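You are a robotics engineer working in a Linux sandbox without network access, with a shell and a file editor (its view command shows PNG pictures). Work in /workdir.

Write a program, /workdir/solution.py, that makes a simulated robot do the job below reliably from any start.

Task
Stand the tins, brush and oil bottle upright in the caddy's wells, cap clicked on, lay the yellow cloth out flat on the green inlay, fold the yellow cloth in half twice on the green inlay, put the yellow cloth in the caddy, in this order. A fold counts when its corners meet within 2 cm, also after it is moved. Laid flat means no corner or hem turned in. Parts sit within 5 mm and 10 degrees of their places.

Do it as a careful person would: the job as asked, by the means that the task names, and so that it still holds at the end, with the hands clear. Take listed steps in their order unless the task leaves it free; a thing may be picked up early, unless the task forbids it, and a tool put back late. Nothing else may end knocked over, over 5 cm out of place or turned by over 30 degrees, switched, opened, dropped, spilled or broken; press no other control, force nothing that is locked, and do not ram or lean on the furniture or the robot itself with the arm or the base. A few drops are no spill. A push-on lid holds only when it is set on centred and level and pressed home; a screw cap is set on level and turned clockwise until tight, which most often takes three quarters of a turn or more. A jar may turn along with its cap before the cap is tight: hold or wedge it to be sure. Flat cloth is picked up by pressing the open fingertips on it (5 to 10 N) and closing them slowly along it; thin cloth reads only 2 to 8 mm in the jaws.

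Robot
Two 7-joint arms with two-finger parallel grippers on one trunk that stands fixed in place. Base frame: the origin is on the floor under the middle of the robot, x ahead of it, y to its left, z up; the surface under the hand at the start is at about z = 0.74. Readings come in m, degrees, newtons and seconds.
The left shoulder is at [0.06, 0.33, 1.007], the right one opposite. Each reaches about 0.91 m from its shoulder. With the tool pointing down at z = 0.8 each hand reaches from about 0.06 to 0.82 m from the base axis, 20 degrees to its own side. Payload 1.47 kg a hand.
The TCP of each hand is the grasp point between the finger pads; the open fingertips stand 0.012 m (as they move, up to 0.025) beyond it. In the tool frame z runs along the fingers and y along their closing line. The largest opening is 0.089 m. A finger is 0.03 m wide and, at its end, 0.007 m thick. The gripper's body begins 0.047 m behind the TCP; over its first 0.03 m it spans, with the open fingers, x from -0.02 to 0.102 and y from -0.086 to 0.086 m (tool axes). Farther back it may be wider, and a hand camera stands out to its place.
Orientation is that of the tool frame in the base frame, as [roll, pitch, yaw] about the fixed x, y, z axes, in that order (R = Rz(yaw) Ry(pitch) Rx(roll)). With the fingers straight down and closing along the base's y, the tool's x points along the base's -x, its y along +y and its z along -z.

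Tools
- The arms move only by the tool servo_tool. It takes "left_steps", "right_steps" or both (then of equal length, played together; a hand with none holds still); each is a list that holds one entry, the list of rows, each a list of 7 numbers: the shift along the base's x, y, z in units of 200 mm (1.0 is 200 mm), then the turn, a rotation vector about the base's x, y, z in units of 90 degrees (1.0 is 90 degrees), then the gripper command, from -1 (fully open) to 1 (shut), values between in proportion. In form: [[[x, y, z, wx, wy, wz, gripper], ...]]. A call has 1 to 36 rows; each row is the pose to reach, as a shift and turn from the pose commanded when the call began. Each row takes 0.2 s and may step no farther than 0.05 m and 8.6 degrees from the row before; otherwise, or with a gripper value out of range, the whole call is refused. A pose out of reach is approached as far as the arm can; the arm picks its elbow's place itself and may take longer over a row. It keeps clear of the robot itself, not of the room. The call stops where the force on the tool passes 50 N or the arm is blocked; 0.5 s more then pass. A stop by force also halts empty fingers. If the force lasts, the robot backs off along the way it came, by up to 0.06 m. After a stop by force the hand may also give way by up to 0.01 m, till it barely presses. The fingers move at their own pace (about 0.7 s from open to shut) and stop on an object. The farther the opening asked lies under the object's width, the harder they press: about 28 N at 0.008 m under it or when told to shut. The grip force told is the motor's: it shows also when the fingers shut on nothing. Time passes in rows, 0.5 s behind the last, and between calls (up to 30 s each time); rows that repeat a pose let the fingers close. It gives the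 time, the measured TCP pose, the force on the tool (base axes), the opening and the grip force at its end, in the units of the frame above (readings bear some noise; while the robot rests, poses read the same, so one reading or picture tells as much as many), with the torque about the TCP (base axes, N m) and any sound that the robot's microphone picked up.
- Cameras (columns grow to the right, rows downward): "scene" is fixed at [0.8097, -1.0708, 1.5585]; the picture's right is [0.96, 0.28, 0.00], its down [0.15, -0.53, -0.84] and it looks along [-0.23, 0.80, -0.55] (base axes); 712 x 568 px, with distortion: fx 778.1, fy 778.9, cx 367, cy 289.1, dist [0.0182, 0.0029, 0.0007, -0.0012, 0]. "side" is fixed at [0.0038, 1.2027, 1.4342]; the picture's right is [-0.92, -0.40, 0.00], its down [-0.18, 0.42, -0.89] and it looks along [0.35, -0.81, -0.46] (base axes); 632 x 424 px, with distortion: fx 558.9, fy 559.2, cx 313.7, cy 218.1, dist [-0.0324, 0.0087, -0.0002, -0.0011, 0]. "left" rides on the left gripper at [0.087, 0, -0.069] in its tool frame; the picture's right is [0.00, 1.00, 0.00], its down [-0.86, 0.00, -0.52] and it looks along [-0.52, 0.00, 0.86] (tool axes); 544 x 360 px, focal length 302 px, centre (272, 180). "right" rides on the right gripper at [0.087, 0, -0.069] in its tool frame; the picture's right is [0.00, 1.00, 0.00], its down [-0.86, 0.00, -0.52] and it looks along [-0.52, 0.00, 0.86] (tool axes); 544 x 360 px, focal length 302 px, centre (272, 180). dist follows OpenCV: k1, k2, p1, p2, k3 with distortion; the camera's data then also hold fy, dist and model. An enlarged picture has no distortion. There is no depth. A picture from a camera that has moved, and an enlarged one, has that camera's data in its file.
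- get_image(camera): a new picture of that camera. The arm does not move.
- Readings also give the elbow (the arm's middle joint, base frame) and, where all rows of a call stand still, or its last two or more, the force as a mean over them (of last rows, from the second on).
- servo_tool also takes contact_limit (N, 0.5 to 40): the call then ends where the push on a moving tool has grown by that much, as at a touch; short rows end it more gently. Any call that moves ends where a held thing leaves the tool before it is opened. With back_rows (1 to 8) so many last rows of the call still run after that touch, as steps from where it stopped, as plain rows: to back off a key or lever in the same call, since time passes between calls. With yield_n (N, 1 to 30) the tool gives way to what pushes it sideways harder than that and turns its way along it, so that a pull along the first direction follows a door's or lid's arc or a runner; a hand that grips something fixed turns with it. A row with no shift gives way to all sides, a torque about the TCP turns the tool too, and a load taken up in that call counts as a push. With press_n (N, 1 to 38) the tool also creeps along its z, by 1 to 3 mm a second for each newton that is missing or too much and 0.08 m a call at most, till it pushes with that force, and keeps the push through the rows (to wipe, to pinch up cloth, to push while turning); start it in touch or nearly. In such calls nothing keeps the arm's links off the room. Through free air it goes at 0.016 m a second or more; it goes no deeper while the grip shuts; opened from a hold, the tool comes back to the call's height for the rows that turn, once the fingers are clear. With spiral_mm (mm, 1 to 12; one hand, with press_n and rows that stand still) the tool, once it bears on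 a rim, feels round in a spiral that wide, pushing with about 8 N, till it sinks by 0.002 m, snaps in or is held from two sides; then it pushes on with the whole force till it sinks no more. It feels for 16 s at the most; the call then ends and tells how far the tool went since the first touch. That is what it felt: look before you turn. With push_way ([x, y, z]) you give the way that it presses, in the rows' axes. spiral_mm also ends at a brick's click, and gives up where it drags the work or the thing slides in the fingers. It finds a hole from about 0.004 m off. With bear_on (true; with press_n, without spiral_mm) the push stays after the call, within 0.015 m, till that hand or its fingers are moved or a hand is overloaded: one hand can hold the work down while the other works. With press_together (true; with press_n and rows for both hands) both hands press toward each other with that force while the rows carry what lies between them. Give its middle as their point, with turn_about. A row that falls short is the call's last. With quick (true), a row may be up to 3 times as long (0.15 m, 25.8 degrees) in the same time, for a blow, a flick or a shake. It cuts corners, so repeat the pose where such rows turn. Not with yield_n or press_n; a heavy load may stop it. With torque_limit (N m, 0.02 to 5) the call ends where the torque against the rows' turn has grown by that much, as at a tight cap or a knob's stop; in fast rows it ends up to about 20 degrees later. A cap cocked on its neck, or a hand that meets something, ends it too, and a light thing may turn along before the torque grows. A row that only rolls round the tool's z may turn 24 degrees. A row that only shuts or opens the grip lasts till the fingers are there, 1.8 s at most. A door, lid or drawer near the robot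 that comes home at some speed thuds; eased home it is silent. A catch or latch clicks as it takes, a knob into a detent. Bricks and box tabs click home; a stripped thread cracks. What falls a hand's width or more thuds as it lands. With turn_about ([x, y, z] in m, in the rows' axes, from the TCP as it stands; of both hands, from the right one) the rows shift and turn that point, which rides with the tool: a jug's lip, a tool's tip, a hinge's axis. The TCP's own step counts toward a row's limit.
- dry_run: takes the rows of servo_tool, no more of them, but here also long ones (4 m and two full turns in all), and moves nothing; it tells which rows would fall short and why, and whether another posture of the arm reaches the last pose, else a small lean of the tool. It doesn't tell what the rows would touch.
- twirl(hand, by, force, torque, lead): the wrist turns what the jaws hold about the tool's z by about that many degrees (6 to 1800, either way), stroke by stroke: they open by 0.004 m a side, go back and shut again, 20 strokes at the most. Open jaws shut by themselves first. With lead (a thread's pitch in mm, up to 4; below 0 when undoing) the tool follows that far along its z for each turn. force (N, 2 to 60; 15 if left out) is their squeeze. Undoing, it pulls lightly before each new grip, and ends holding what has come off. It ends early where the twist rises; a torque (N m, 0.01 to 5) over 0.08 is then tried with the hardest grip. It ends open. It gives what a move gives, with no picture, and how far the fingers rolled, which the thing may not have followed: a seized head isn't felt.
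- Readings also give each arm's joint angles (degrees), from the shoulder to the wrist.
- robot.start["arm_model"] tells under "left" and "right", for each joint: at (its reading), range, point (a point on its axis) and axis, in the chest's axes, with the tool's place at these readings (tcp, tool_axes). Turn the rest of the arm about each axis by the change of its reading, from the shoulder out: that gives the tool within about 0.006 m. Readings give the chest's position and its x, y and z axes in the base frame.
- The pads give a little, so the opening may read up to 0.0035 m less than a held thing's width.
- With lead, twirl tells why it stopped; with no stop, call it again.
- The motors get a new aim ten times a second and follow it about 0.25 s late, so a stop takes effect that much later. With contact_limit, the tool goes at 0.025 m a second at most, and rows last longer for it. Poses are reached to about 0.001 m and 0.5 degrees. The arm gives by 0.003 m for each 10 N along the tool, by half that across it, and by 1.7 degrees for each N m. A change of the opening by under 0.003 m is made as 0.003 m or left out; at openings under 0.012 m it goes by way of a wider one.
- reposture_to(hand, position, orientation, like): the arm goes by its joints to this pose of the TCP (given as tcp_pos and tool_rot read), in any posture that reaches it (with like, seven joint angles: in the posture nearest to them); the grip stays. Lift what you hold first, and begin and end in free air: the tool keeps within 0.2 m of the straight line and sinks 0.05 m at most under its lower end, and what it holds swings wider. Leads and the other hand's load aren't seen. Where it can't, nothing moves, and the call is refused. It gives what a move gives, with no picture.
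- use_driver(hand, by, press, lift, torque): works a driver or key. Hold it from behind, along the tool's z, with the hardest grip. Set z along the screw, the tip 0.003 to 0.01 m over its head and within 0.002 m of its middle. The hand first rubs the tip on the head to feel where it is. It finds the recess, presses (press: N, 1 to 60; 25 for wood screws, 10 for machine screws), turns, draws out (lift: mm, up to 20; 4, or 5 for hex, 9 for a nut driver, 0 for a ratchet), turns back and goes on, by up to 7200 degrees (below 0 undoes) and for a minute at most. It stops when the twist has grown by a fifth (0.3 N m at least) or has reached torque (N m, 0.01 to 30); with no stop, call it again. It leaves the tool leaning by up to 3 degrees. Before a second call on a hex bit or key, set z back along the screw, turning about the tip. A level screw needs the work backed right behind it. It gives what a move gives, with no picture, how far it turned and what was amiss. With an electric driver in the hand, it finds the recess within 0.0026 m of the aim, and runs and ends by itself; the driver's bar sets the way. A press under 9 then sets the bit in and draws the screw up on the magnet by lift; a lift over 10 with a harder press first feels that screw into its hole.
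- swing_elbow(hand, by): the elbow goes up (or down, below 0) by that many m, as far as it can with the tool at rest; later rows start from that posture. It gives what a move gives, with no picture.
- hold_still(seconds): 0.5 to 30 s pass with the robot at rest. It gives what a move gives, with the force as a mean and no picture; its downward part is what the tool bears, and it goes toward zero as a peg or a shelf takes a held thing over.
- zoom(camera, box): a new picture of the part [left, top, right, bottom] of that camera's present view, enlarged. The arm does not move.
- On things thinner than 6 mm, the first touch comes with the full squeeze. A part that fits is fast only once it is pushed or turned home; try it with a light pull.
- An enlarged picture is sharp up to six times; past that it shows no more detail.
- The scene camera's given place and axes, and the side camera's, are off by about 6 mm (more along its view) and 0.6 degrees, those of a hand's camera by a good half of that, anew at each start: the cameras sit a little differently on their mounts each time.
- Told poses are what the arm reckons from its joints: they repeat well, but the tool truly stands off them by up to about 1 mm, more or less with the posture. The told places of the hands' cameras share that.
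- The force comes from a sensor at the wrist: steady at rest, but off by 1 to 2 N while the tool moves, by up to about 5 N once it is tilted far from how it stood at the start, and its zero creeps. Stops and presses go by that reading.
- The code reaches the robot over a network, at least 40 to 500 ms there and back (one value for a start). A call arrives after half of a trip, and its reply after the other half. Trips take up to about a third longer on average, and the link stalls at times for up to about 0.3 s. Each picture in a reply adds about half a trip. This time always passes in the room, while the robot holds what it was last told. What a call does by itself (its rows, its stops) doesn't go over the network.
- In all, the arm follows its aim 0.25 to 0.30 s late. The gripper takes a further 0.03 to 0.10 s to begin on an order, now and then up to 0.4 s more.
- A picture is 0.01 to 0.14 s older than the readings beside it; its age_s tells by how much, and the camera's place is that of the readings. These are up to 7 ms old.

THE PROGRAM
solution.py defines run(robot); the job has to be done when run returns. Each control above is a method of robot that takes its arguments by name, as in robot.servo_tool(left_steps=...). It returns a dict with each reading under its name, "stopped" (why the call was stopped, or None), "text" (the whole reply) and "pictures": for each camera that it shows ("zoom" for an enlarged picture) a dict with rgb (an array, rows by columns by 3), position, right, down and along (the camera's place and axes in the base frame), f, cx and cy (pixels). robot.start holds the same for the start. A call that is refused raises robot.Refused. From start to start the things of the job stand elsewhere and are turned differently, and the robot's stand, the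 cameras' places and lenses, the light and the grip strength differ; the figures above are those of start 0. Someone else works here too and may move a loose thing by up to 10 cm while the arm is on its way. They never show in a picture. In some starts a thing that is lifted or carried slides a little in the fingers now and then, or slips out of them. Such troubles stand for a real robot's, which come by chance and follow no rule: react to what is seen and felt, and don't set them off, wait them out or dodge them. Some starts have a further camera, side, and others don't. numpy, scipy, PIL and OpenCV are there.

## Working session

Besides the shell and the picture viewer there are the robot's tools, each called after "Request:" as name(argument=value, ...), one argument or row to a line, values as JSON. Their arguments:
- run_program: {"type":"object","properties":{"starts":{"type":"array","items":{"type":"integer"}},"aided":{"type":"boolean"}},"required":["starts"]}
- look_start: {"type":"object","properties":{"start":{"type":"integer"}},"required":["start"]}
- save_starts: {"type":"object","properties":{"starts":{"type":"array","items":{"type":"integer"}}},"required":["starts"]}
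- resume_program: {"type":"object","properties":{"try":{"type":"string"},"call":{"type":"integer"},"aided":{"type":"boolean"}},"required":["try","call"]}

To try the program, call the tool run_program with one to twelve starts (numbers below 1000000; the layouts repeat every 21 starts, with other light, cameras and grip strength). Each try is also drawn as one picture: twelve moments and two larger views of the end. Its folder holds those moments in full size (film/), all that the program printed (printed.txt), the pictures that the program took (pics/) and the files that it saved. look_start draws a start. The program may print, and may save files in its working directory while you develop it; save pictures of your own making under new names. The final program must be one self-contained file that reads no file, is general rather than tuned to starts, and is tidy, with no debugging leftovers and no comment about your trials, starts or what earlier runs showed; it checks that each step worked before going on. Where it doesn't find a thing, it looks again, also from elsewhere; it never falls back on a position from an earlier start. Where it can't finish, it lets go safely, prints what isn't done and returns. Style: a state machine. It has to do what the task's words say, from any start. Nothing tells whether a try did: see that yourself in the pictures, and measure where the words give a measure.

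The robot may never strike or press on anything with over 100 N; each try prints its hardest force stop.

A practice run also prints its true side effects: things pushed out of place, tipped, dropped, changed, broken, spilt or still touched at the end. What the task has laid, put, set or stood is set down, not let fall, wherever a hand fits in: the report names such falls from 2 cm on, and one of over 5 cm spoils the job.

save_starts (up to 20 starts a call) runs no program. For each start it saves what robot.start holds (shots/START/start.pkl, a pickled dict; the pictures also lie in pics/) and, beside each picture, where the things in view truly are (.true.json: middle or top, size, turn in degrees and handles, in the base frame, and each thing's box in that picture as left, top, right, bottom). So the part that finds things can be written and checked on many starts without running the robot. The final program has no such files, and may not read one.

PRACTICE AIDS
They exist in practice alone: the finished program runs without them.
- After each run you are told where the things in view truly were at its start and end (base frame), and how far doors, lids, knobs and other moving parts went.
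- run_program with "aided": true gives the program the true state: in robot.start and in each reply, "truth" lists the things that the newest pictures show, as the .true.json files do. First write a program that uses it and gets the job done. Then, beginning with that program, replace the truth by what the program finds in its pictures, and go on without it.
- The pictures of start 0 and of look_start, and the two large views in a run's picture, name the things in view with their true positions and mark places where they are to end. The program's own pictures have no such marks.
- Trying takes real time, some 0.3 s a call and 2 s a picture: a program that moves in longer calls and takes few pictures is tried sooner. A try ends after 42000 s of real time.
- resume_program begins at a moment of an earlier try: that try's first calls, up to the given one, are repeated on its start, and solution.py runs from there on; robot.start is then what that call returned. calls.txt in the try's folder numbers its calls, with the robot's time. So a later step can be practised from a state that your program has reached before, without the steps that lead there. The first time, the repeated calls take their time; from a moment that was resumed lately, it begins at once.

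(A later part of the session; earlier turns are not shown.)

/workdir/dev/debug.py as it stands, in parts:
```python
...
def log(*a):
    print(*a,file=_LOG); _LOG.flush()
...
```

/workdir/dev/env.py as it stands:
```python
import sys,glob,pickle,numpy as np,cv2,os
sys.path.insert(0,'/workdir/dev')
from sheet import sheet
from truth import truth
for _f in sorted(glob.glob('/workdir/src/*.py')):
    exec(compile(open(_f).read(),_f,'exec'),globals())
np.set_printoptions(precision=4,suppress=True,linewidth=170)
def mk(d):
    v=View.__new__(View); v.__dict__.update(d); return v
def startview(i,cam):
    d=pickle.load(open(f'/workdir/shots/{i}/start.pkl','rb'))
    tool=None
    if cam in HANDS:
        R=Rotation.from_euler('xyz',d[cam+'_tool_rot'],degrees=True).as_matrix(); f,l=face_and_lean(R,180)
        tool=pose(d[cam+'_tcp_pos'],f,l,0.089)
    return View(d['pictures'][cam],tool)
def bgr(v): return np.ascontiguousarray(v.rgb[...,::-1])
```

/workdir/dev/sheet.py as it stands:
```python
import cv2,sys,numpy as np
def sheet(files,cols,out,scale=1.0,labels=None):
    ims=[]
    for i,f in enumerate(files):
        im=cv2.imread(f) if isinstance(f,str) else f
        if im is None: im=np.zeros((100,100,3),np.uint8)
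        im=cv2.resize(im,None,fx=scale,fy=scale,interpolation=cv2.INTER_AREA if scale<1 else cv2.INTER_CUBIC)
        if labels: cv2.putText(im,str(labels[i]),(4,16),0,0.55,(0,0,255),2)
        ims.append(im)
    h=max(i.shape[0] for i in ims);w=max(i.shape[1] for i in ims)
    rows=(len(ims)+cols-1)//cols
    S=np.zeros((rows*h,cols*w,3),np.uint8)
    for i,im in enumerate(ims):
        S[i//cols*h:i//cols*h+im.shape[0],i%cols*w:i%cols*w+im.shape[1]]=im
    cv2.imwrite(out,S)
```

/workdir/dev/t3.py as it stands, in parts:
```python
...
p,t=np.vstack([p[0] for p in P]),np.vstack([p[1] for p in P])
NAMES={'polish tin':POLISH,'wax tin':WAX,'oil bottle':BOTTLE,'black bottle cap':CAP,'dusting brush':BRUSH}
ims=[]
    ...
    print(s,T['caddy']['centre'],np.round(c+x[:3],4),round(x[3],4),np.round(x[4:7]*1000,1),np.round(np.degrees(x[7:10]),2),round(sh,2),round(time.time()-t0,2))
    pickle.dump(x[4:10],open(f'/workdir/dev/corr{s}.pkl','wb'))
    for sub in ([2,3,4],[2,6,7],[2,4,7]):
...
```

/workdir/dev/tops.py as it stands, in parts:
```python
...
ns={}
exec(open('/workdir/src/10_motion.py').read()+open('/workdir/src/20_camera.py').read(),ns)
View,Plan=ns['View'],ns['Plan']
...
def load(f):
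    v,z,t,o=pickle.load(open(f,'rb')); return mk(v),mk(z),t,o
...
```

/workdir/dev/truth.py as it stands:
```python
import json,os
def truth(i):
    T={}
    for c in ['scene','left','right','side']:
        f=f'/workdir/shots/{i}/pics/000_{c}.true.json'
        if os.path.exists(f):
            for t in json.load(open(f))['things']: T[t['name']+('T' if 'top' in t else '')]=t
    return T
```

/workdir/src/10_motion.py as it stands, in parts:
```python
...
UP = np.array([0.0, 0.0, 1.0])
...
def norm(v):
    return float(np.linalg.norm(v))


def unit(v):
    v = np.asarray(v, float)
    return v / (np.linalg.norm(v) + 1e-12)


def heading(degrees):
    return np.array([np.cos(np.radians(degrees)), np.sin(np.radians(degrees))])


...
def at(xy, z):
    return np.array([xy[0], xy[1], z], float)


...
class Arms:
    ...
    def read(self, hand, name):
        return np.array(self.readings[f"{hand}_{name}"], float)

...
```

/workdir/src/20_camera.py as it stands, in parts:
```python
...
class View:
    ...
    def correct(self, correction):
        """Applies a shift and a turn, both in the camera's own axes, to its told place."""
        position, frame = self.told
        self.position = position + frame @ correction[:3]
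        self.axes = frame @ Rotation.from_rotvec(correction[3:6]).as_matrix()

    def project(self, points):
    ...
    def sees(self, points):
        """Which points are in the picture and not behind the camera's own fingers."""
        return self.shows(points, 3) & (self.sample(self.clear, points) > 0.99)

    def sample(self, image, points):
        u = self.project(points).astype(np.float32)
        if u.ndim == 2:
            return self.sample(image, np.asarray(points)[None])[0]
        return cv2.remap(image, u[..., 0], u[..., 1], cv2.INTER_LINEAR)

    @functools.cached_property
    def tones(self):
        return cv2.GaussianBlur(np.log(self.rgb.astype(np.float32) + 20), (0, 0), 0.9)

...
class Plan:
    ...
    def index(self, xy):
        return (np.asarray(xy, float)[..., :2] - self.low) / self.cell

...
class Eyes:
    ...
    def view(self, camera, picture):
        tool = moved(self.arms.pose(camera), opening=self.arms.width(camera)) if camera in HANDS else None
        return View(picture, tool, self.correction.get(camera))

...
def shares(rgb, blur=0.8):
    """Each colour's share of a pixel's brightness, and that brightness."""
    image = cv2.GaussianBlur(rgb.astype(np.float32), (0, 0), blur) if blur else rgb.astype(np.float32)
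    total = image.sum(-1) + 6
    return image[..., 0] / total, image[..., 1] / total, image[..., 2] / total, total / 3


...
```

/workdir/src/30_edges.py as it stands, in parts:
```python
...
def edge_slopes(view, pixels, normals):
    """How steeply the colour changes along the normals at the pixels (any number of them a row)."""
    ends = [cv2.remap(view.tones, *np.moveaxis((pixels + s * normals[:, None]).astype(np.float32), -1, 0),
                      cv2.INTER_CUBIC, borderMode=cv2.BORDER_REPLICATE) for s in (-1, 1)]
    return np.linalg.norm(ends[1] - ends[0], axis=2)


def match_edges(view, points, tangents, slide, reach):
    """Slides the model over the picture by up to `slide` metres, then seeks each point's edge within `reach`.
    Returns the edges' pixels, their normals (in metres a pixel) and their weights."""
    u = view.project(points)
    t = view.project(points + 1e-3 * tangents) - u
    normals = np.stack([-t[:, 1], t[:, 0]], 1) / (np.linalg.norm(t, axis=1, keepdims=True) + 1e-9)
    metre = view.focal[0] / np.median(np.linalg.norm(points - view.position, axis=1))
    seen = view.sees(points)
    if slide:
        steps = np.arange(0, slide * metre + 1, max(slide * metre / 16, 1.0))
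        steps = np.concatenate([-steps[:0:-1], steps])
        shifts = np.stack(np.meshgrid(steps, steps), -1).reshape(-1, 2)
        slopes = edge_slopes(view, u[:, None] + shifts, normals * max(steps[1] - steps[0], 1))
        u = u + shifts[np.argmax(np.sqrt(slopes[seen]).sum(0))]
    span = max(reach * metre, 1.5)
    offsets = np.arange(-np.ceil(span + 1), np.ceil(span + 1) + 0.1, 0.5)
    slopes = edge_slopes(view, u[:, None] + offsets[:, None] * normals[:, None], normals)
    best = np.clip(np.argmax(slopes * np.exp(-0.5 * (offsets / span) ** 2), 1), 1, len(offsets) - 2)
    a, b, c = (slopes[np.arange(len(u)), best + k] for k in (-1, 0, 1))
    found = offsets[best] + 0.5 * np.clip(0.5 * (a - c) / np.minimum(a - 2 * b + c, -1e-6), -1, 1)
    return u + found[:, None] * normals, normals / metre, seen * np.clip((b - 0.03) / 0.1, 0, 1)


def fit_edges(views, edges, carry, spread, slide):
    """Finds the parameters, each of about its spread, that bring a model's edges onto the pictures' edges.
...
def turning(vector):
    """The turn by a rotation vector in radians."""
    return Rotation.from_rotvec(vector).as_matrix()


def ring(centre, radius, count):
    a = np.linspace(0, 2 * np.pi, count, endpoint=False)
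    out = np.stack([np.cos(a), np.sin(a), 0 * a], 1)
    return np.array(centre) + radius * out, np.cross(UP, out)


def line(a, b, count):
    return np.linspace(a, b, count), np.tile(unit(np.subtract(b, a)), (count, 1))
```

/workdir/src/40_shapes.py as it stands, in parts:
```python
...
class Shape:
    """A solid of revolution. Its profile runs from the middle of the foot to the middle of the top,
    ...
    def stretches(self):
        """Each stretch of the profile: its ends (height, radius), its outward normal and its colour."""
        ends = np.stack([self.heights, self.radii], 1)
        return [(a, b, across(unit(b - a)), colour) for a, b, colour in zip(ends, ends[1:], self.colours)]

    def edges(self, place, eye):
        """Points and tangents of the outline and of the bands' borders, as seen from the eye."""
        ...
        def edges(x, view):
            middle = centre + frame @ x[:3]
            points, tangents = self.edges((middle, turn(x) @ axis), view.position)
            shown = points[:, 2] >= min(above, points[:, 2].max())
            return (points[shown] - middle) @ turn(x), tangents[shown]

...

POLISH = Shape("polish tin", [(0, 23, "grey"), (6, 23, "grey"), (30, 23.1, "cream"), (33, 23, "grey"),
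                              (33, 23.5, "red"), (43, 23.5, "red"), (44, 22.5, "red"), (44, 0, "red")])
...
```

View /workdir/dev/a.png

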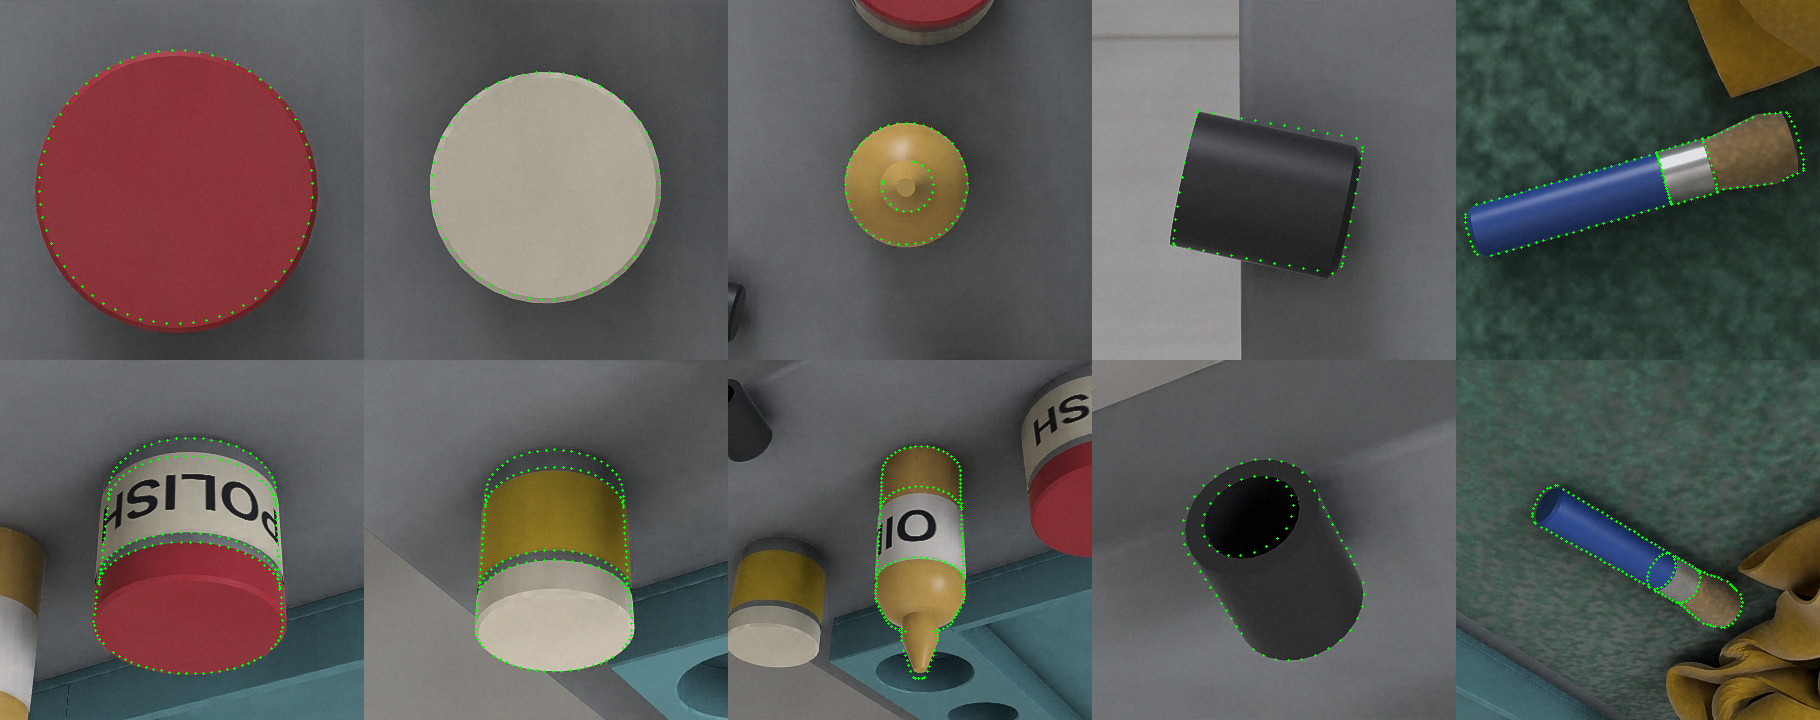

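```bash
cd /workdir; cat > dev/t4.py <<'EOF'
exec(open('/workdir/dev/env.py').read())
WELLS=[(-0.089,0.0255),(-0.020,0.021),(0.042,0.0169),(0.098,0.0079)]
P=[ring([x,-0.0975,0],r,40) for x,r in WELLS]
P+=[line([a*0.125,-0.12,0],[a*0.125,0.12,0],20) for a in(-1,1)]+[line([-0.115,a*0.1325,0],[0.115,a*0.1325,0],20) for a in (-1,1)]+[line([-0.11,-0.0625,0],[0.11,-0.0625,0],20)]
p,t=np.vstack([p[0] for p in P]),np.vstack([p[1] for p in P])
s=2
D,T=pickle.load(open(f'/workdir/runs/008_start{s}/views.pkl','rb'))
V=[mk(D[k]) for k in ['s90','s0','c0','c1','c2','c3','c4','c5']]
c=np.array(T['caddy']['centre'][:2]+[0.766])
def carry(x,view,p):
    view.correct(x[4:]); return p@turning(x[3]*UP).T+c+x[:3]
sp=[0.02,0.02,0.003,0.05]+[0.003]*3+[0.006]*3
x,sh=fit_edges(V[2:],lambda x,v:(p,t),carry,sp,0.012)
out=[]
for v in V[2:6]:
    print(v.focal,v.centre,v.distortion)
    im=cv2.resize(bgr(v),None,fx=2,fy=2)
    for u in v.project(carry(x,v,p)): cv2.circle(im,tuple(np.round(u*2+0.5).astype(int)),1,(0,0,255),-1)
    out.append(im)
sheet(out,2,'/workdir/dev/a.png',0.85)
for i in range(0,40,1):
    d=pickle.load(open(f'/workdir/shots/{i}/start.pkl','rb'))['pictures']['right']
    print(i,round(d['f'],1),d['cx'],d['cy'],d.get('dist'),d['rgb'].shape,end=' | ')
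EOF
python3 dev/t4.py
```

```text
[301.8 301.8] [271.5 179.5] [0. 0. 0. 0. 0.]
[301.8 301.8] [271.5 179.5] [0. 0. 0. 0. 0.]
[301.8 301.8] [271.5 179.5] [0. 0. 0. 0. 0.]
[301.8 301.8] [271.5 179.5] [0. 0. 0. 0. 0.]
0 301.8 272.0 180.0 None (360, 544, 3) | 1 301.8 272.0 180.0 None (360, 544, 3) | 2 301.8 272.0 180.0 None (360, 544, 3) | 3 301.8 272.0 180.0 None (360, 544, 3) | 4 301.8 272.0 180.0 None (360, 544, 3) | 5 301.8 272.0 180.0 None (360, 544, 3) | 6 301.8 272.0 180.0 None (360, 544, 3) | 7 301.8 272.0 180.0 None (360, 544, 3) | 8 301.8 272.0 180.0 None (360, 544, 3) | 9 301.8 272.0 180.0 None (360, 544, 3) | 10 301.8 272.0 180.0 None (360, 544, 3) | 11 301.8 272.0 180.0 None (360, 544, 3) | 12 301.8 272.0 180.0 None (360, 544, 3) | 13 301.8 272.0 180.0 None (360, 544, 3) | 14 301.8 272.0 180.0 None (360, 544, 3) | 15 301.8 272.0 180.0 None (360, 544, 3) | 16 301.8 272.0 180.0 None (360, 544, 3) | 17 301.8 272.0 180.0 None (360, 544, 3) | 18 301.8 272.0 180.0 None (360, 544, 3) | 19 301.8 272.0 180.0 None (360, 544, 3) | 20 301.8 272.0 180.0 None (360, 544, 3) | 21 301.8 272.0 180.0 None (360, 544, 3) | 22 301.8 272.0 180.0 None (360, 544, 3) | 23 301.8 272.0 180.0 None (360, 544, 3) | 24 301.8 272.0 180.0 None (360, 544, 3) | 25 301.8 272.0 180.0 None (360, 544, 3) | 26 301.8 272.0 180.0 None (360, 544, 3) | 27 301.8 272.0 180.0 None (360, 544, 3) | 28 301.8 272.0 180.0 None (360, 544, 3) | 29 301.8 272.0 180.0 None (360, 544, 3) | 30 301.8 272.0 180.0 None (360, 544, 3) | 31 301.8 272.0 180.0 None (360, 544, 3) | 32 301.8 272.0 180.0 None (360, 544, 3) | 33 301.8 272.0 180.0 None (360, 544, 3) | 34 301.8 272.0 180.0 None (360, 544, 3) | 35 301.8 272.0 180.0 None (360, 544, 3) | 36 301.8 272.0 180.0 None (360, 544, 3) | 37 301.8 272.0 180.0 None (360, 544, 3) |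 38 301.8 272.0 180.0 None (360, 544, 3) | 39 301.8 272.0 180.0 None (360, 544, 3) | 
```

View /workdir/dev/a.png

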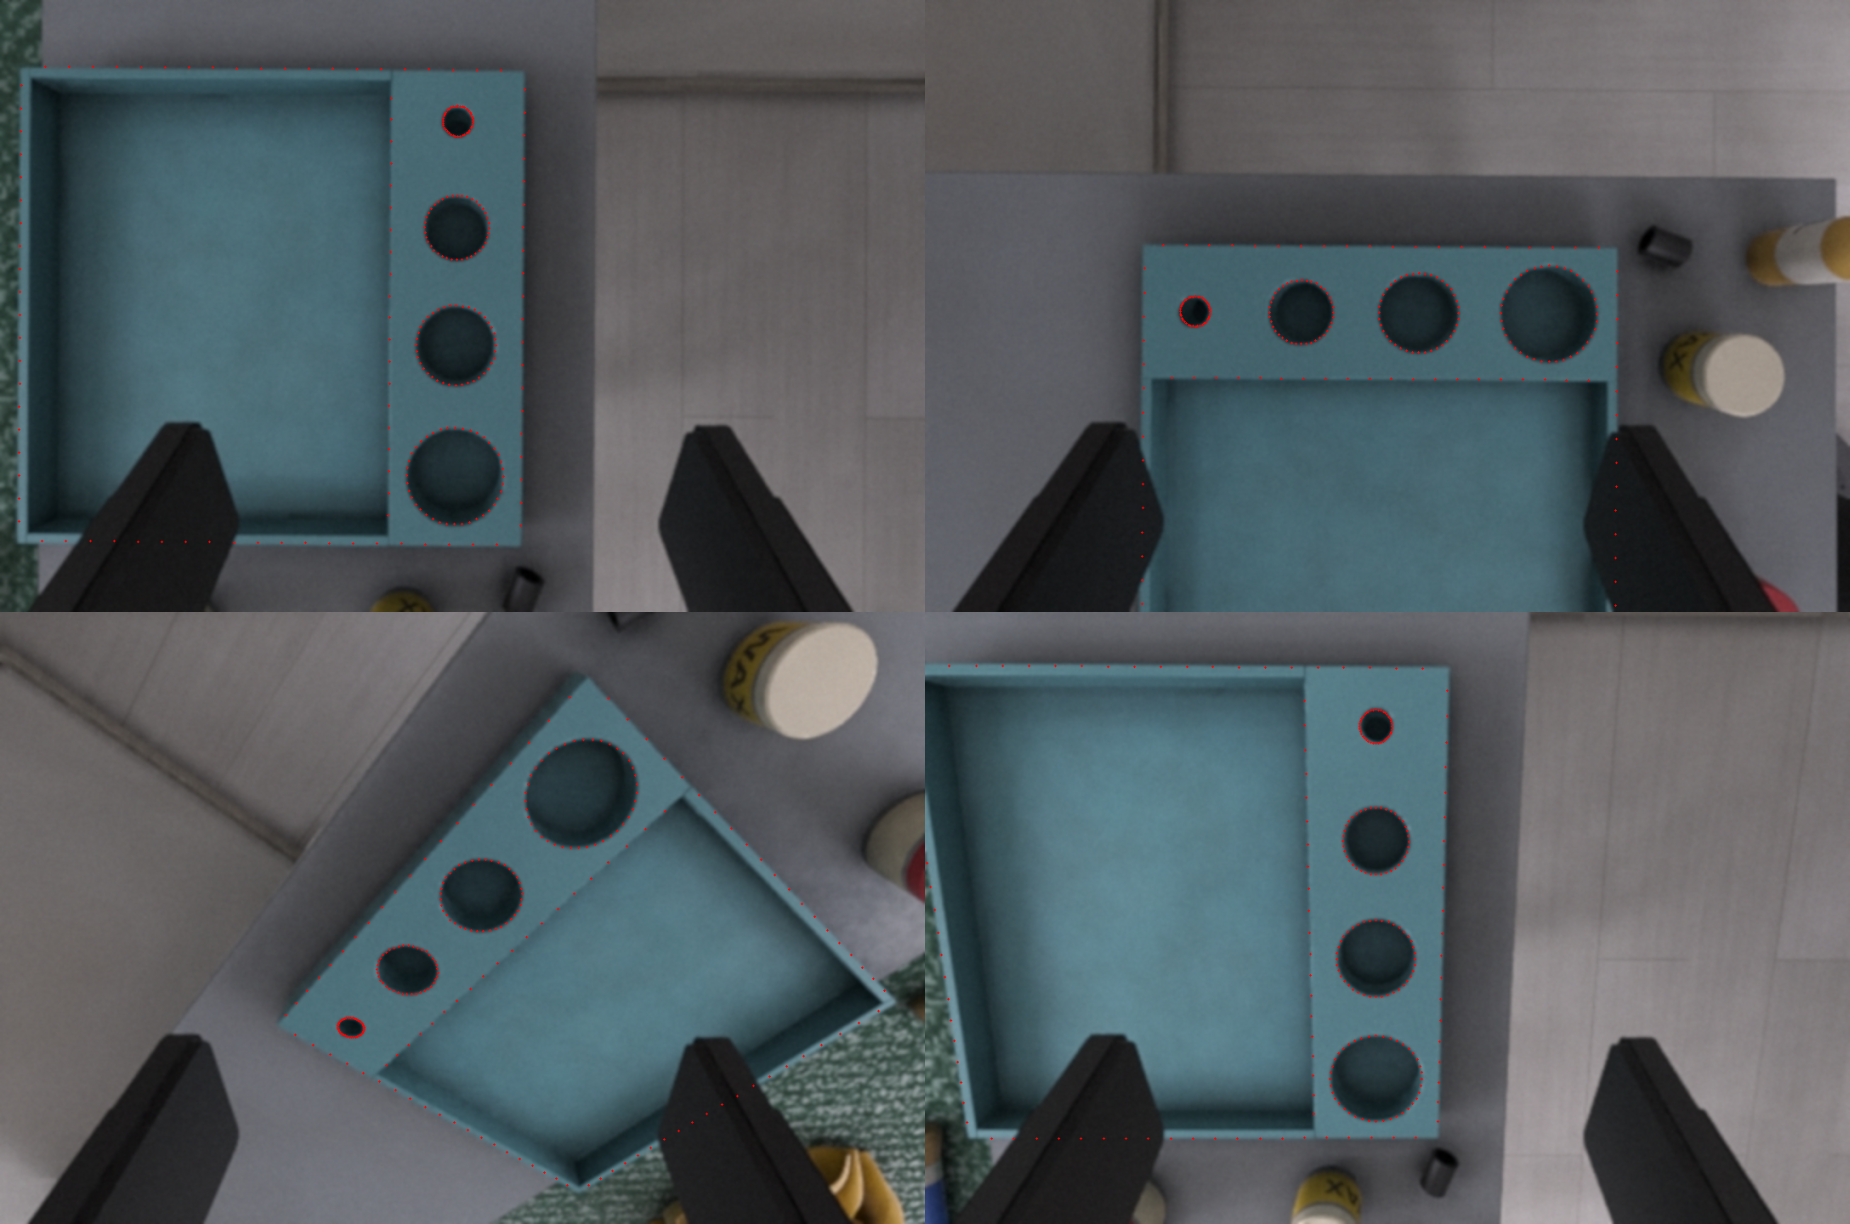

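```bash
cd /workdir; python3 - <<'EOF'
p='/workdir/src/20_camera.py'; s=open(p).read()
s=s.replace("        return cv2.GaussianBlur(np.log(self.rgb.astype(np.float32) + 20), (0, 0), 0.9)",
"        return cv2.GaussianBlur(self.rgb.astype(np.float32), (0, 0), 0.9) / np.float32(self.rgb.mean() + 10)")
open(p,'w').write(s)
p='/workdir/src/30_edges.py'; s=open(p).read()
s=s.replace("np.clip((b - 0.03) / 0.1, 0, 1)","np.clip((b - 0.02) / 0.08, 0, 1)")
open(p,'w').write(s)
EOF
sed -i 's/sp=\[0.02,0.02,0.003,0.05\]+\[0.003\]\*3+\[0.006\]\*3/sp=[0.02,0.02,0.002,0.05,0.003,0.003,0.006]+[0.006]*3/' dev/t3.py
python3 dev/t3.py | grep -v '^  [ ]'
cat > dev/t5.py <<'EOF'
exec(open('/workdir/dev/env.py').read())
def polish(v): return [(0,v[0],'grey'),(v[1],v[0],'grey'),(v[2],v[0],'cream'),(v[3],v[0],'grey'),(v[3],v[4],'red'),(v[5]-1,v[4],'red'),(v[5],v[4]-1,'red'),(v[5],0,'red')]
def bottle(v): return [(0,v[0],'y'),(v[1],v[0],'y'),(v[2],v[0],'c'),(v[3],v[0],'y'),(v[4],v[5],'y'),(v[6],v[7],'y'),(v[8],v[7],'y'),(v[9],v[10],'y'),(v[9],0,'y')]
def brush(v): return [(0,v[0]-1,'b'),(1,v[0],'b'),(v[1],v[0],'b'),(v[2],v[0]+.2,'s'),(v[3],v[4],'t'),(v[5],v[6],'t'),(v[5],0,'t')]
def cap(v): return [(0,v[0],'hole'),(0,v[1],'k'),(v[2]-v[3],v[1],'k'),(v[2],v[1]-v[3],'k'),(v[2],0,'k')]
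J={'polish tin':(polish,[23.5,6,30,33,24,44]),'wax tin':(polish,[19.3,6,32.5,35.5,19.7,45]),'oil bottle':(bottle,[15.2,19,49,56,63,11.5,66,5.8,73,84,2]),'dusting brush':(brush,[7,52.5,65,81,9.3,88,8]),'black bottle cap':(cap,[6.2,9,22,1])}
data={}
for s in [2,6,10,14,17]:
    D,T=pickle.load(open(f'/workdir/runs/008_start{s}/views.pkl','rb')); corr=pickle.load(open(f'/workdir/dev/corr{s}.pkl','rb'))
    for n in J:
        W=[mk(D[n+k]) for k in ('_top_z','_side_z')]
        for w in W: w.correct(corr)
        tr=T[n]; ax=UP if tr['tilt']<10 else at(heading(tr['yaw']),0)*(-1 if 'cap' in n else 1)
        if not(s==6 and 'cap' in n): data.setdefault(n,[]).append((W,np.array(tr['centre']),ax))
for n,(f,v) in J.items():
    v=np.array(v,float)
    for it in range(3):
        S=Shape(n,f(v)); places=[]; sh=[]
        for W,c,ax in data[n]:
            c=c.copy()
            if ax[2]>0.5: c[2]=0.74+S.length/2
            for w in W:
                pl,s_=S.fit((c,ax),[w],[0.01,0.01,0.0001,0.03 if ax[2]<0.5 else 0.001,0.03 if ax[2]<0.5 else 0.001,0.2],0.004); places.append((w,pl[0]-pl[1]*S.length/2,pl[1])); sh.append(s_)
        def score(v):
            S=Shape(n,f(v)); tot=0
            for w,foot,ax in places:
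                p,t=S.edges((foot+ax*S.length/2,ax),w.position); u=w.project(p); d=w.project(p+1e-3*t)-u; nn=np.stack([-d[:,1],d[:,0]],1); nn/=np.linalg.norm(nn,axis=1,keepdims=True)
                tot+=np.sqrt(edge_slopes(w,u[:,None],nn*1.5)).mean()
            return tot
        for k in range(len(v)):
            ds=np.arange(-1.5,1.51,0.1); e=np.eye(len(v))[k]
            v=v+e*ds[np.argmax([score(v+e*d) for d in ds])]
        print(n,np.round(v,1),np.round(sh,2))
EOF
python3 dev/t5.py
```

```text
2 [0.698, -0.27, 0.753] [ 0.6979 -0.2704  0.7659] -0.0053 [ 2.3 -1.9 10.7] [ 0.19  0.16 -0.06] 0.88 0.3
6 [0.648, -0.32, 0.753] [ 0.6483 -0.3194  0.7648] 0.0028 [ 0.6 -1.2  3.6] [0.09 0.18 0.  ] 0.95 0.31
10 [0.548, -0.32, 0.753] [ 0.5485 -0.3189  0.7659] 0.0042 [-1.7  0.2 -1.8] [-0.03 -0.09 -0.01] 0.98 0.3
14 [0.598, -0.271, 0.753] [ 0.5979 -0.2708  0.7661] 0.0025 [ 1.1 -0.7 -4.5] [ 0.12 -0.09 -0.02] 0.98 0.32
17 [0.548, -0.27, 0.753] [ 0.5465 -0.2706  0.7661] 0.0053 [-2.1 -0.2 -3.8] [-0.   -0.09  0.07] 0.99 0.25
polish tin [23.9  5.1 30.4 33.4 24.1 44.2] [0.85 0.64 0.88 0.66 0.86 0.55 0.78 0.6  0.72 0.62]
polish tin [24.   5.1 30.4 33.4 24.3 44.1] [0.94 0.81 0.92 0.88 0.98 0.7  0.86 0.81 0.97 0.89]
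polish tin [24.1  5.1 30.4 33.6 24.4 43.9] [0.98 0.89 1.   0.91 1.   0.72 0.91 0.87 1.   0.88]
wax tin [19.5  7.2 32.4 35.5 19.9 45. ] [1.   0.74 1.   0.67 1.   0.74 1.   0.76 1.   0.69]
wax tin [19.7  7.4 32.4 35.6 19.9 45. ] [1.   0.9  1.   0.87 1.   0.9  1.   0.92 1.   0.84]
wax tin [19.7  7.4 32.5 35.6 19.9 45. ] [1.   0.92 1.   0.89 1.   0.92 1.   0.9  1.   0.86]
oil bottle [15.6 20.5 50.5 55.2 62.7 11.6 67.5  6.  72.5 83.7  2.1] [0.91 0.49 0.98 0.52 0.95 0.42 0.98 0.53 0.97 0.54]
oil bottle [15.6 22.  50.7 55.3 62.5 11.8 67.9  6.  72.4 83.4  2.1] [0.97 0.81 1.   0.86 0.96 0.83 1.   0.76 1.   0.79]
oil bottle [15.6 22.2 50.8 55.3 62.5 11.8 67.9  6.  72.2 83.4  2.1] [0.97 0.91 1.   0.98 0.96 0.96 1.   0.88 1.   0.93]
dusting brush [ 7.1 52.6 64.8 81.3  9.5 87.3  8.1] [0.83 0.96 0.83 0.99 0.83 0.99 0.85 0.91 0.84 0.99]
dusting brush [ 7.1 52.5 64.8 81.4  9.5 87.1  8.2] [0.92 0.99 0.89 0.99 0.91 0.98 0.86 0.96 0.91 0.98]
dusting brush [ 7.1 52.5 64.7 81.3  9.5 87.   8.2] [0.92 0.99 0.92 0.99 0.91 0.98 0.88 0.95 0.91 0.98]
black bottle cap [ 6.3  8.9 22.1  1. ] [0.98 0.94 1.   1.   1.   0.9  1.   0.98]
black bottle cap [ 6.3  8.9 22.1  1. ] [0.98 0.98 1.   1.   1.   0.96 1.   1.  ]
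black bottle cap [ 6.3  8.9 22.1  1. ] [0.98 0.98 1.   1.   1.   0.96 1.   1.  ]
```

```bash
cd /workdir; python3 - <<'EOF'
p='/workdir/src/40_shapes.py'; s=open(p).read()
s=s[:s.index('POLISH = ')]+'''POLISH = Shape("polish tin", [(0, 24, "grey"), (5, 24, "grey"), (30.4, 24, "cream"), (33.5, 24.2, "grey"),
                              (43, 24.2, "red"), (44, 23.2, "red"), (44, 0, "red")])
WAX = Shape("wax tin", [(0, 19.7, "grey"), (7.4, 19.7, "grey"), (32.5, 19.7, "yellow"), (35.6, 19.9, "grey"),
                        (44, 19.9, "cream"), (45, 18.9, "cream"), (45, 0, "cream")])
BRUSH = Shape("brush", [(0, 6, "blue"), (1, 7.1, "blue"), (52.5, 7.1, "blue"), (64.7, 7.2, "steel"),
                        (81.3, 9.4, "tan"), (87, 8.2, "tan"), (87, 0, "tan")])
BOTTLE = Shape("oil bottle", [(0, 15.6, "yellow"), (22.2, 15.6, "yellow"), (50.8, 15.6, "cream"),
                              (55.3, 15.6, "yellow"), (62.5, 11.8, "yellow"), (67.9, 6, "yellow"),
                              (72.3, 6, "yellow"), (83.6, 2.1, "yellow"), (83.6, 0, "yellow")])
CAP = Shape("bottle cap", [(0, 6.3, "hole"), (0, 9, "black"), (21, 9, "black"), (22, 8, "black"), (22, 0, "black")])
'''
open(p,'w').write(s)
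EOF
cat > dev/t6.py <<'EOF'
exec(open('/workdir/dev/env.py').read())
NAMES={'polish tin':POLISH,'wax tin':WAX,'oil bottle':BOTTLE,'black bottle cap':CAP,'dusting brush':BRUSH}
R={}
for s in [2,6,10,14,17]:
    D,T=pickle.load(open(f'/workdir/runs/008_start{s}/views.pkl','rb')); corr=pickle.load(open(f'/workdir/dev/corr{s}.pkl','rb'))
    c=np.array(T['caddy']['centre']); v=mk(D['s90']); v.correct(corr)
    P=np.array([[c[0]+dx,c[1]+dy,0.74] for dx in np.arange(-0.25,0.2,0.01) for dy in np.arange(-0.17,0.13,0.01) if abs(dx)>0.135 or dy<-0.14]); P=P[v.sees(P)]
    white=np.median(v.sample(v.rgb,P),0); 
    def add(k,v,P):
        P=P[v.sees(P)]
        if len(P): 
            r,g,b,L=shares(v.rgb/white*100,0.8); R.setdefault(k,[]).append(np.stack([v.sample(x,P) for x in (r,g,b,L/100)],1))
    print(s,white,[np.round(np.median(mk(D[k]).rgb.reshape(-1,3),0)) for k in ('s90','s0')])
    for k in ['s90','s0','c0','c2','c5']+[n+x for n in NAMES for x in ('_top','_side')]:
        v=mk(D[k]); v.correct(corr)
        if k in('s90','s0'):
            add('table',v,P); add('caddy',v,np.array([[c[0]+dx,c[1]+dy,0.745] for dx in np.arange(-0.11,0.11,0.01) for dy in np.arange(-0.05,0.12,0.01)]))
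            add('inlay',v,np.array([[c[0]+dx,c[1]+dy,0.74] for dx in np.arange(-0.2,0.3,0.01) for dy in (0.15,0.16)]))
            add('floor',v,np.array([[c[0]+dx,c[1]+dy,0.74] for dx in np.arange(-0.2,0.2,0.01) for dy in (-0.2,-0.22)]))
        for n,S in NAMES.items():
            if not (k in('s90','s0') or k.startswith(n)): continue
            tr=T[n]; c0=np.array(tr['centre']); ax=UP if tr['tilt']<10 else at(heading(tr['yaw']),0)*(-1 if S is CAP else 1)
            e1=unit(np.cross(ax,[.3,.5,.7])); e2=np.cross(ax,e1)
            for a,b,nn,col in S.stretches():
                if norm(b-a)<0.005: continue
                for f in (0.3,0.5,0.7):
                    m=a+(b-a)*f; A=np.linspace(0,6.28,24); out=np.outer(np.cos(A),e1)+np.outer(np.sin(A),e2)
                    P2=c0+m[0]*ax+m[1]*out; N=nn[0]*ax+nn[1]*out
                    add(S.name[:6]+' '+col+(' top' if abs(nn[0])>0.9 else ''),v,P2[(N@unit(v.position-c0))>0.45])
for k,v in R.items():
    v=np.vstack(v); v=np.c_[v,v[:,0]-v[:,2],v[:,0]-v[:,1]]; print(k.ljust(18),len(v),' | '.join(n+' '+' '.join(f'{x:.2f}' for x in np.percentile(v[:,i],[5,50,95])) for i,n in enumerate(['r','g','b','L','r-b','r-g'])))
EOF
python3 dev/t6.py
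```

```text
2 [95. 94. 99.] [array([74., 88., 86.]), array([100., 102., 102.])]Traceback (most recent call last):
  File "/workdir/dev/t6.py", line 29, in <module>
    add(S.name[:6]+' '+col+(' top' if abs(nn[0])>0.9 else ''),v,P2[(N@unit(v.position-c0))>0.45])
    ~~~^^^^^^^^^^^^^^^^^^^^^^^^^^^^^^^^^^^^^^^^^^^^^^^^^^^^^^^^^^^^^^^^^^^^^^^^^^^^^^^^^^^^^^^^^^
  File "/workdir/dev/t6.py", line 10, in add
    P=P[v.sees(P)]
        ~~~~~~^^^
  File "/workdir/src/20_camera.py", line 59, in sees
    return self.shows(points, 3) & (self.sample(self.clear, points) > 0.99)
                                    ~~~~~~~~~~~^^^^^^^^^^^^^^^^^^^^
  File "/workdir/src/20_camera.py", line 64, in sample
    return self.sample(image, np.asarray(points)[None])[0]
           ~~~~~~~~~~~^^^^^^^^^^^^^^^^^^^^^^^^^^^^^^^^^
  File "/workdir/src/20_camera.py", line 65, in sample
    return cv2.remap(image, u[..., 0], u[..., 1], cv2.INTER_LINEAR)
           ~~~~~~~~~^^^^^^^^^^^^^^^^^^^^^^^^^^^^^^^^^^^^^^^^^^^^^^^
cv2.error: OpenCV(4.12.0) /io/opencv/modules/imgproc/src/imgwarp.cpp:1703: error: (-215:Assertion failed) !_map1.empty() in function 'remap'
```

```bash
cd /workdir; python3 - <<'EOF'
p='/workdir/src/20_camera.py'; s=open(p).read()
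s=s.replace('''        u = self.project(points).astype(np.float32)
        if u.ndim == 2:
            return self.sample(image, np.asarray(points)[None])[0]
        return cv2.remap(image, u[..., 0], u[..., 1], cv2.INTER_LINEAR)
''','''        """The values of an image of this view's size where the points appear."""
        u = np.clip(self.project(points), -9, 9999).astype(np.float32)
        if u.ndim == 2:
            u = np.vstack([u, [(0, 0)]]).astype(np.float32)[None]
            return cv2.remap(image, u, None, cv2.INTER_LINEAR)[0, :-1]
        return cv2.remap(image, u, None, cv2.INTER_LINEAR)
''')
open(p,'w').write(s)
EOF
python3 dev/t6.py
```

```text
2 [95. 94. 99.] [array([74., 88., 86.]), array([100., 102., 102.])]
6 [ 96.  98. 100.] [array([72., 84., 78.]), array([77., 95., 90.])]
10 [87. 81. 82.] [array([74., 83., 79.]), array([85., 94., 88.])]
14 [77. 75. 75.] [array([60., 72., 70.]), array([63., 74., 70.])]
17 [92. 95. 95.] [array([81., 98., 93.]), array([ 85., 103.,  96.])]
table              4700 r 0.31 0.32 0.44 | g 0.30 0.33 0.34 | b 0.23 0.33 0.34 | L 0.72 1.02 1.35 | r-b -0.02 -0.01 0.24 | r-g -0.02 -0.01 0.09
caddy              3464 r 0.24 0.25 0.25 | g 0.36 0.36 0.36 | b 0.37 0.37 0.38 | L 0.74 1.07 1.34 | r-b -0.14 -0.13 -0.12 | r-g -0.12 -0.12 -0.11
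inlay              802 r 0.25 0.27 0.28 | g 0.37 0.38 0.39 | b 0.31 0.32 0.33 | L 0.51 0.66 0.86 | r-b -0.07 -0.06 -0.04 | r-g -0.14 -0.12 -0.10
floor              578 r 0.33 0.34 0.34 | g 0.33 0.33 0.33 | b 0.31 0.31 0.32 | L 0.96 1.24 1.56 | r-b 0.01 0.02 0.03 | r-g 0.00 0.01 0.02
polish red top     1440 r 0.54 0.55 0.56 | g 0.20 0.21 0.21 | b 0.22 0.22 0.23 | L 0.82 0.92 1.09 | r-b 0.30 0.33 0.35 | r-g 0.32 0.34 0.37
wax ti cream top   1296 r 0.35 0.36 0.36 | g 0.33 0.34 0.34 | b 0.30 0.30 0.31 | L 1.58 1.82 2.19 | r-b 0.04 0.06 0.06 | r-g 0.01 0.02 0.02
oil bo yellow      2586 r 0.40 0.44 0.45 | g 0.34 0.35 0.36 | b 0.18 0.19 0.24 | L 0.91 1.31 1.89 | r-b 0.16 0.25 0.27 | r-g 0.06 0.09 0.10
bottle black       426 r 0.31 0.32 0.33 | g 0.31 0.32 0.33 | b 0.31 0.32 0.33 | L 0.33 0.48 0.93 | r-b -0.02 -0.00 0.01 | r-g -0.01 -0.00 0.01
brush blue         507 r 0.18 0.20 0.25 | g 0.28 0.29 0.31 | b 0.43 0.48 0.52 | L 0.48 0.85 1.32 | r-b -0.34 -0.28 -0.18 | r-g -0.11 -0.09 -0.05
brush steel        507 r 0.31 0.33 0.35 | g 0.33 0.33 0.35 | b 0.29 0.32 0.33 | L 0.60 1.35 2.29 | r-b -0.02 0.02 0.07 | r-g -0.04 0.00 0.02
brush tan          984 r 0.33 0.40 0.49 | g 0.33 0.34 0.37 | b 0.11 0.24 0.29 | L 0.55 0.90 1.47 | r-b 0.05 0.15 0.38 | r-g -0.02 0.06 0.12
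polish grey        120 r 0.31 0.32 0.33 | g 0.32 0.33 0.33 | b 0.32 0.33 0.34 | L 0.63 0.79 1.19 | r-b -0.02 -0.01 0.01 | r-g -0.02 -0.01 0.00
polish cream       120 r 0.34 0.35 0.36 | g 0.33 0.33 0.34 | b 0.28 0.30 0.31 | L 0.67 1.44 2.07 | r-b 0.03 0.05 0.08 | r-g 0.00 0.02 0.03
polish red         120 r 0.53 0.58 0.59 | g 0.18 0.18 0.21 | b 0.20 0.21 0.23 | L 0.59 0.82 1.07 | r-b 0.30 0.36 0.39 | r-g 0.32 0.39 0.41
wax ti grey        120 r 0.31 0.32 0.33 | g 0.32 0.33 0.33 | b 0.32 0.33 0.33 | L 0.51 0.67 0.91 | r-b -0.02 -0.01 0.01 | r-g -0.02 -0.01 0.00
wax ti yellow      120 r 0.43 0.47 0.48 | g 0.37 0.39 0.40 | b 0.11 0.12 0.16 | L 0.59 0.89 1.30 | r-b 0.27 0.35 0.37 | r-g 0.05 0.08 0.09
wax ti cream       120 r 0.34 0.35 0.36 | g 0.33 0.34 0.34 | b 0.29 0.30 0.31 | L 1.16 1.61 2.13 | r-b 0.03 0.05 0.07 | r-g 0.00 0.02 0.02
oil bo cream       120 r 0.33 0.34 0.35 | g 0.33 0.33 0.33 | b 0.31 0.32 0.33 | L 0.94 1.79 2.53 | r-b -0.00 0.02 0.04 | r-g -0.01 0.01 0.02
bottle black top   72 r 0.28 0.30 0.31 | g 0.28 0.30 0.30 | b 0.29 0.30 0.31 | L 0.16 0.19 0.21 | r-b -0.02 -0.01 0.01 | r-g -0.01 0.00 0.02
brush blue top     288 r 0.14 0.17 0.19 | g 0.27 0.28 0.31 | b 0.46 0.51 0.55 | L 0.42 0.55 0.75 | r-b -0.40 -0.35 -0.27 | r-g -0.14 -0.12 -0.10
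bottle hole top    216 r 0.14 0.25 0.32 | g 0.17 0.25 0.31 | b 0.17 0.28 0.32 | L 0.04 0.10 0.39 | r-b -0.06 -0.02 0.03 | r-g -0.06 -0.00 0.03
```

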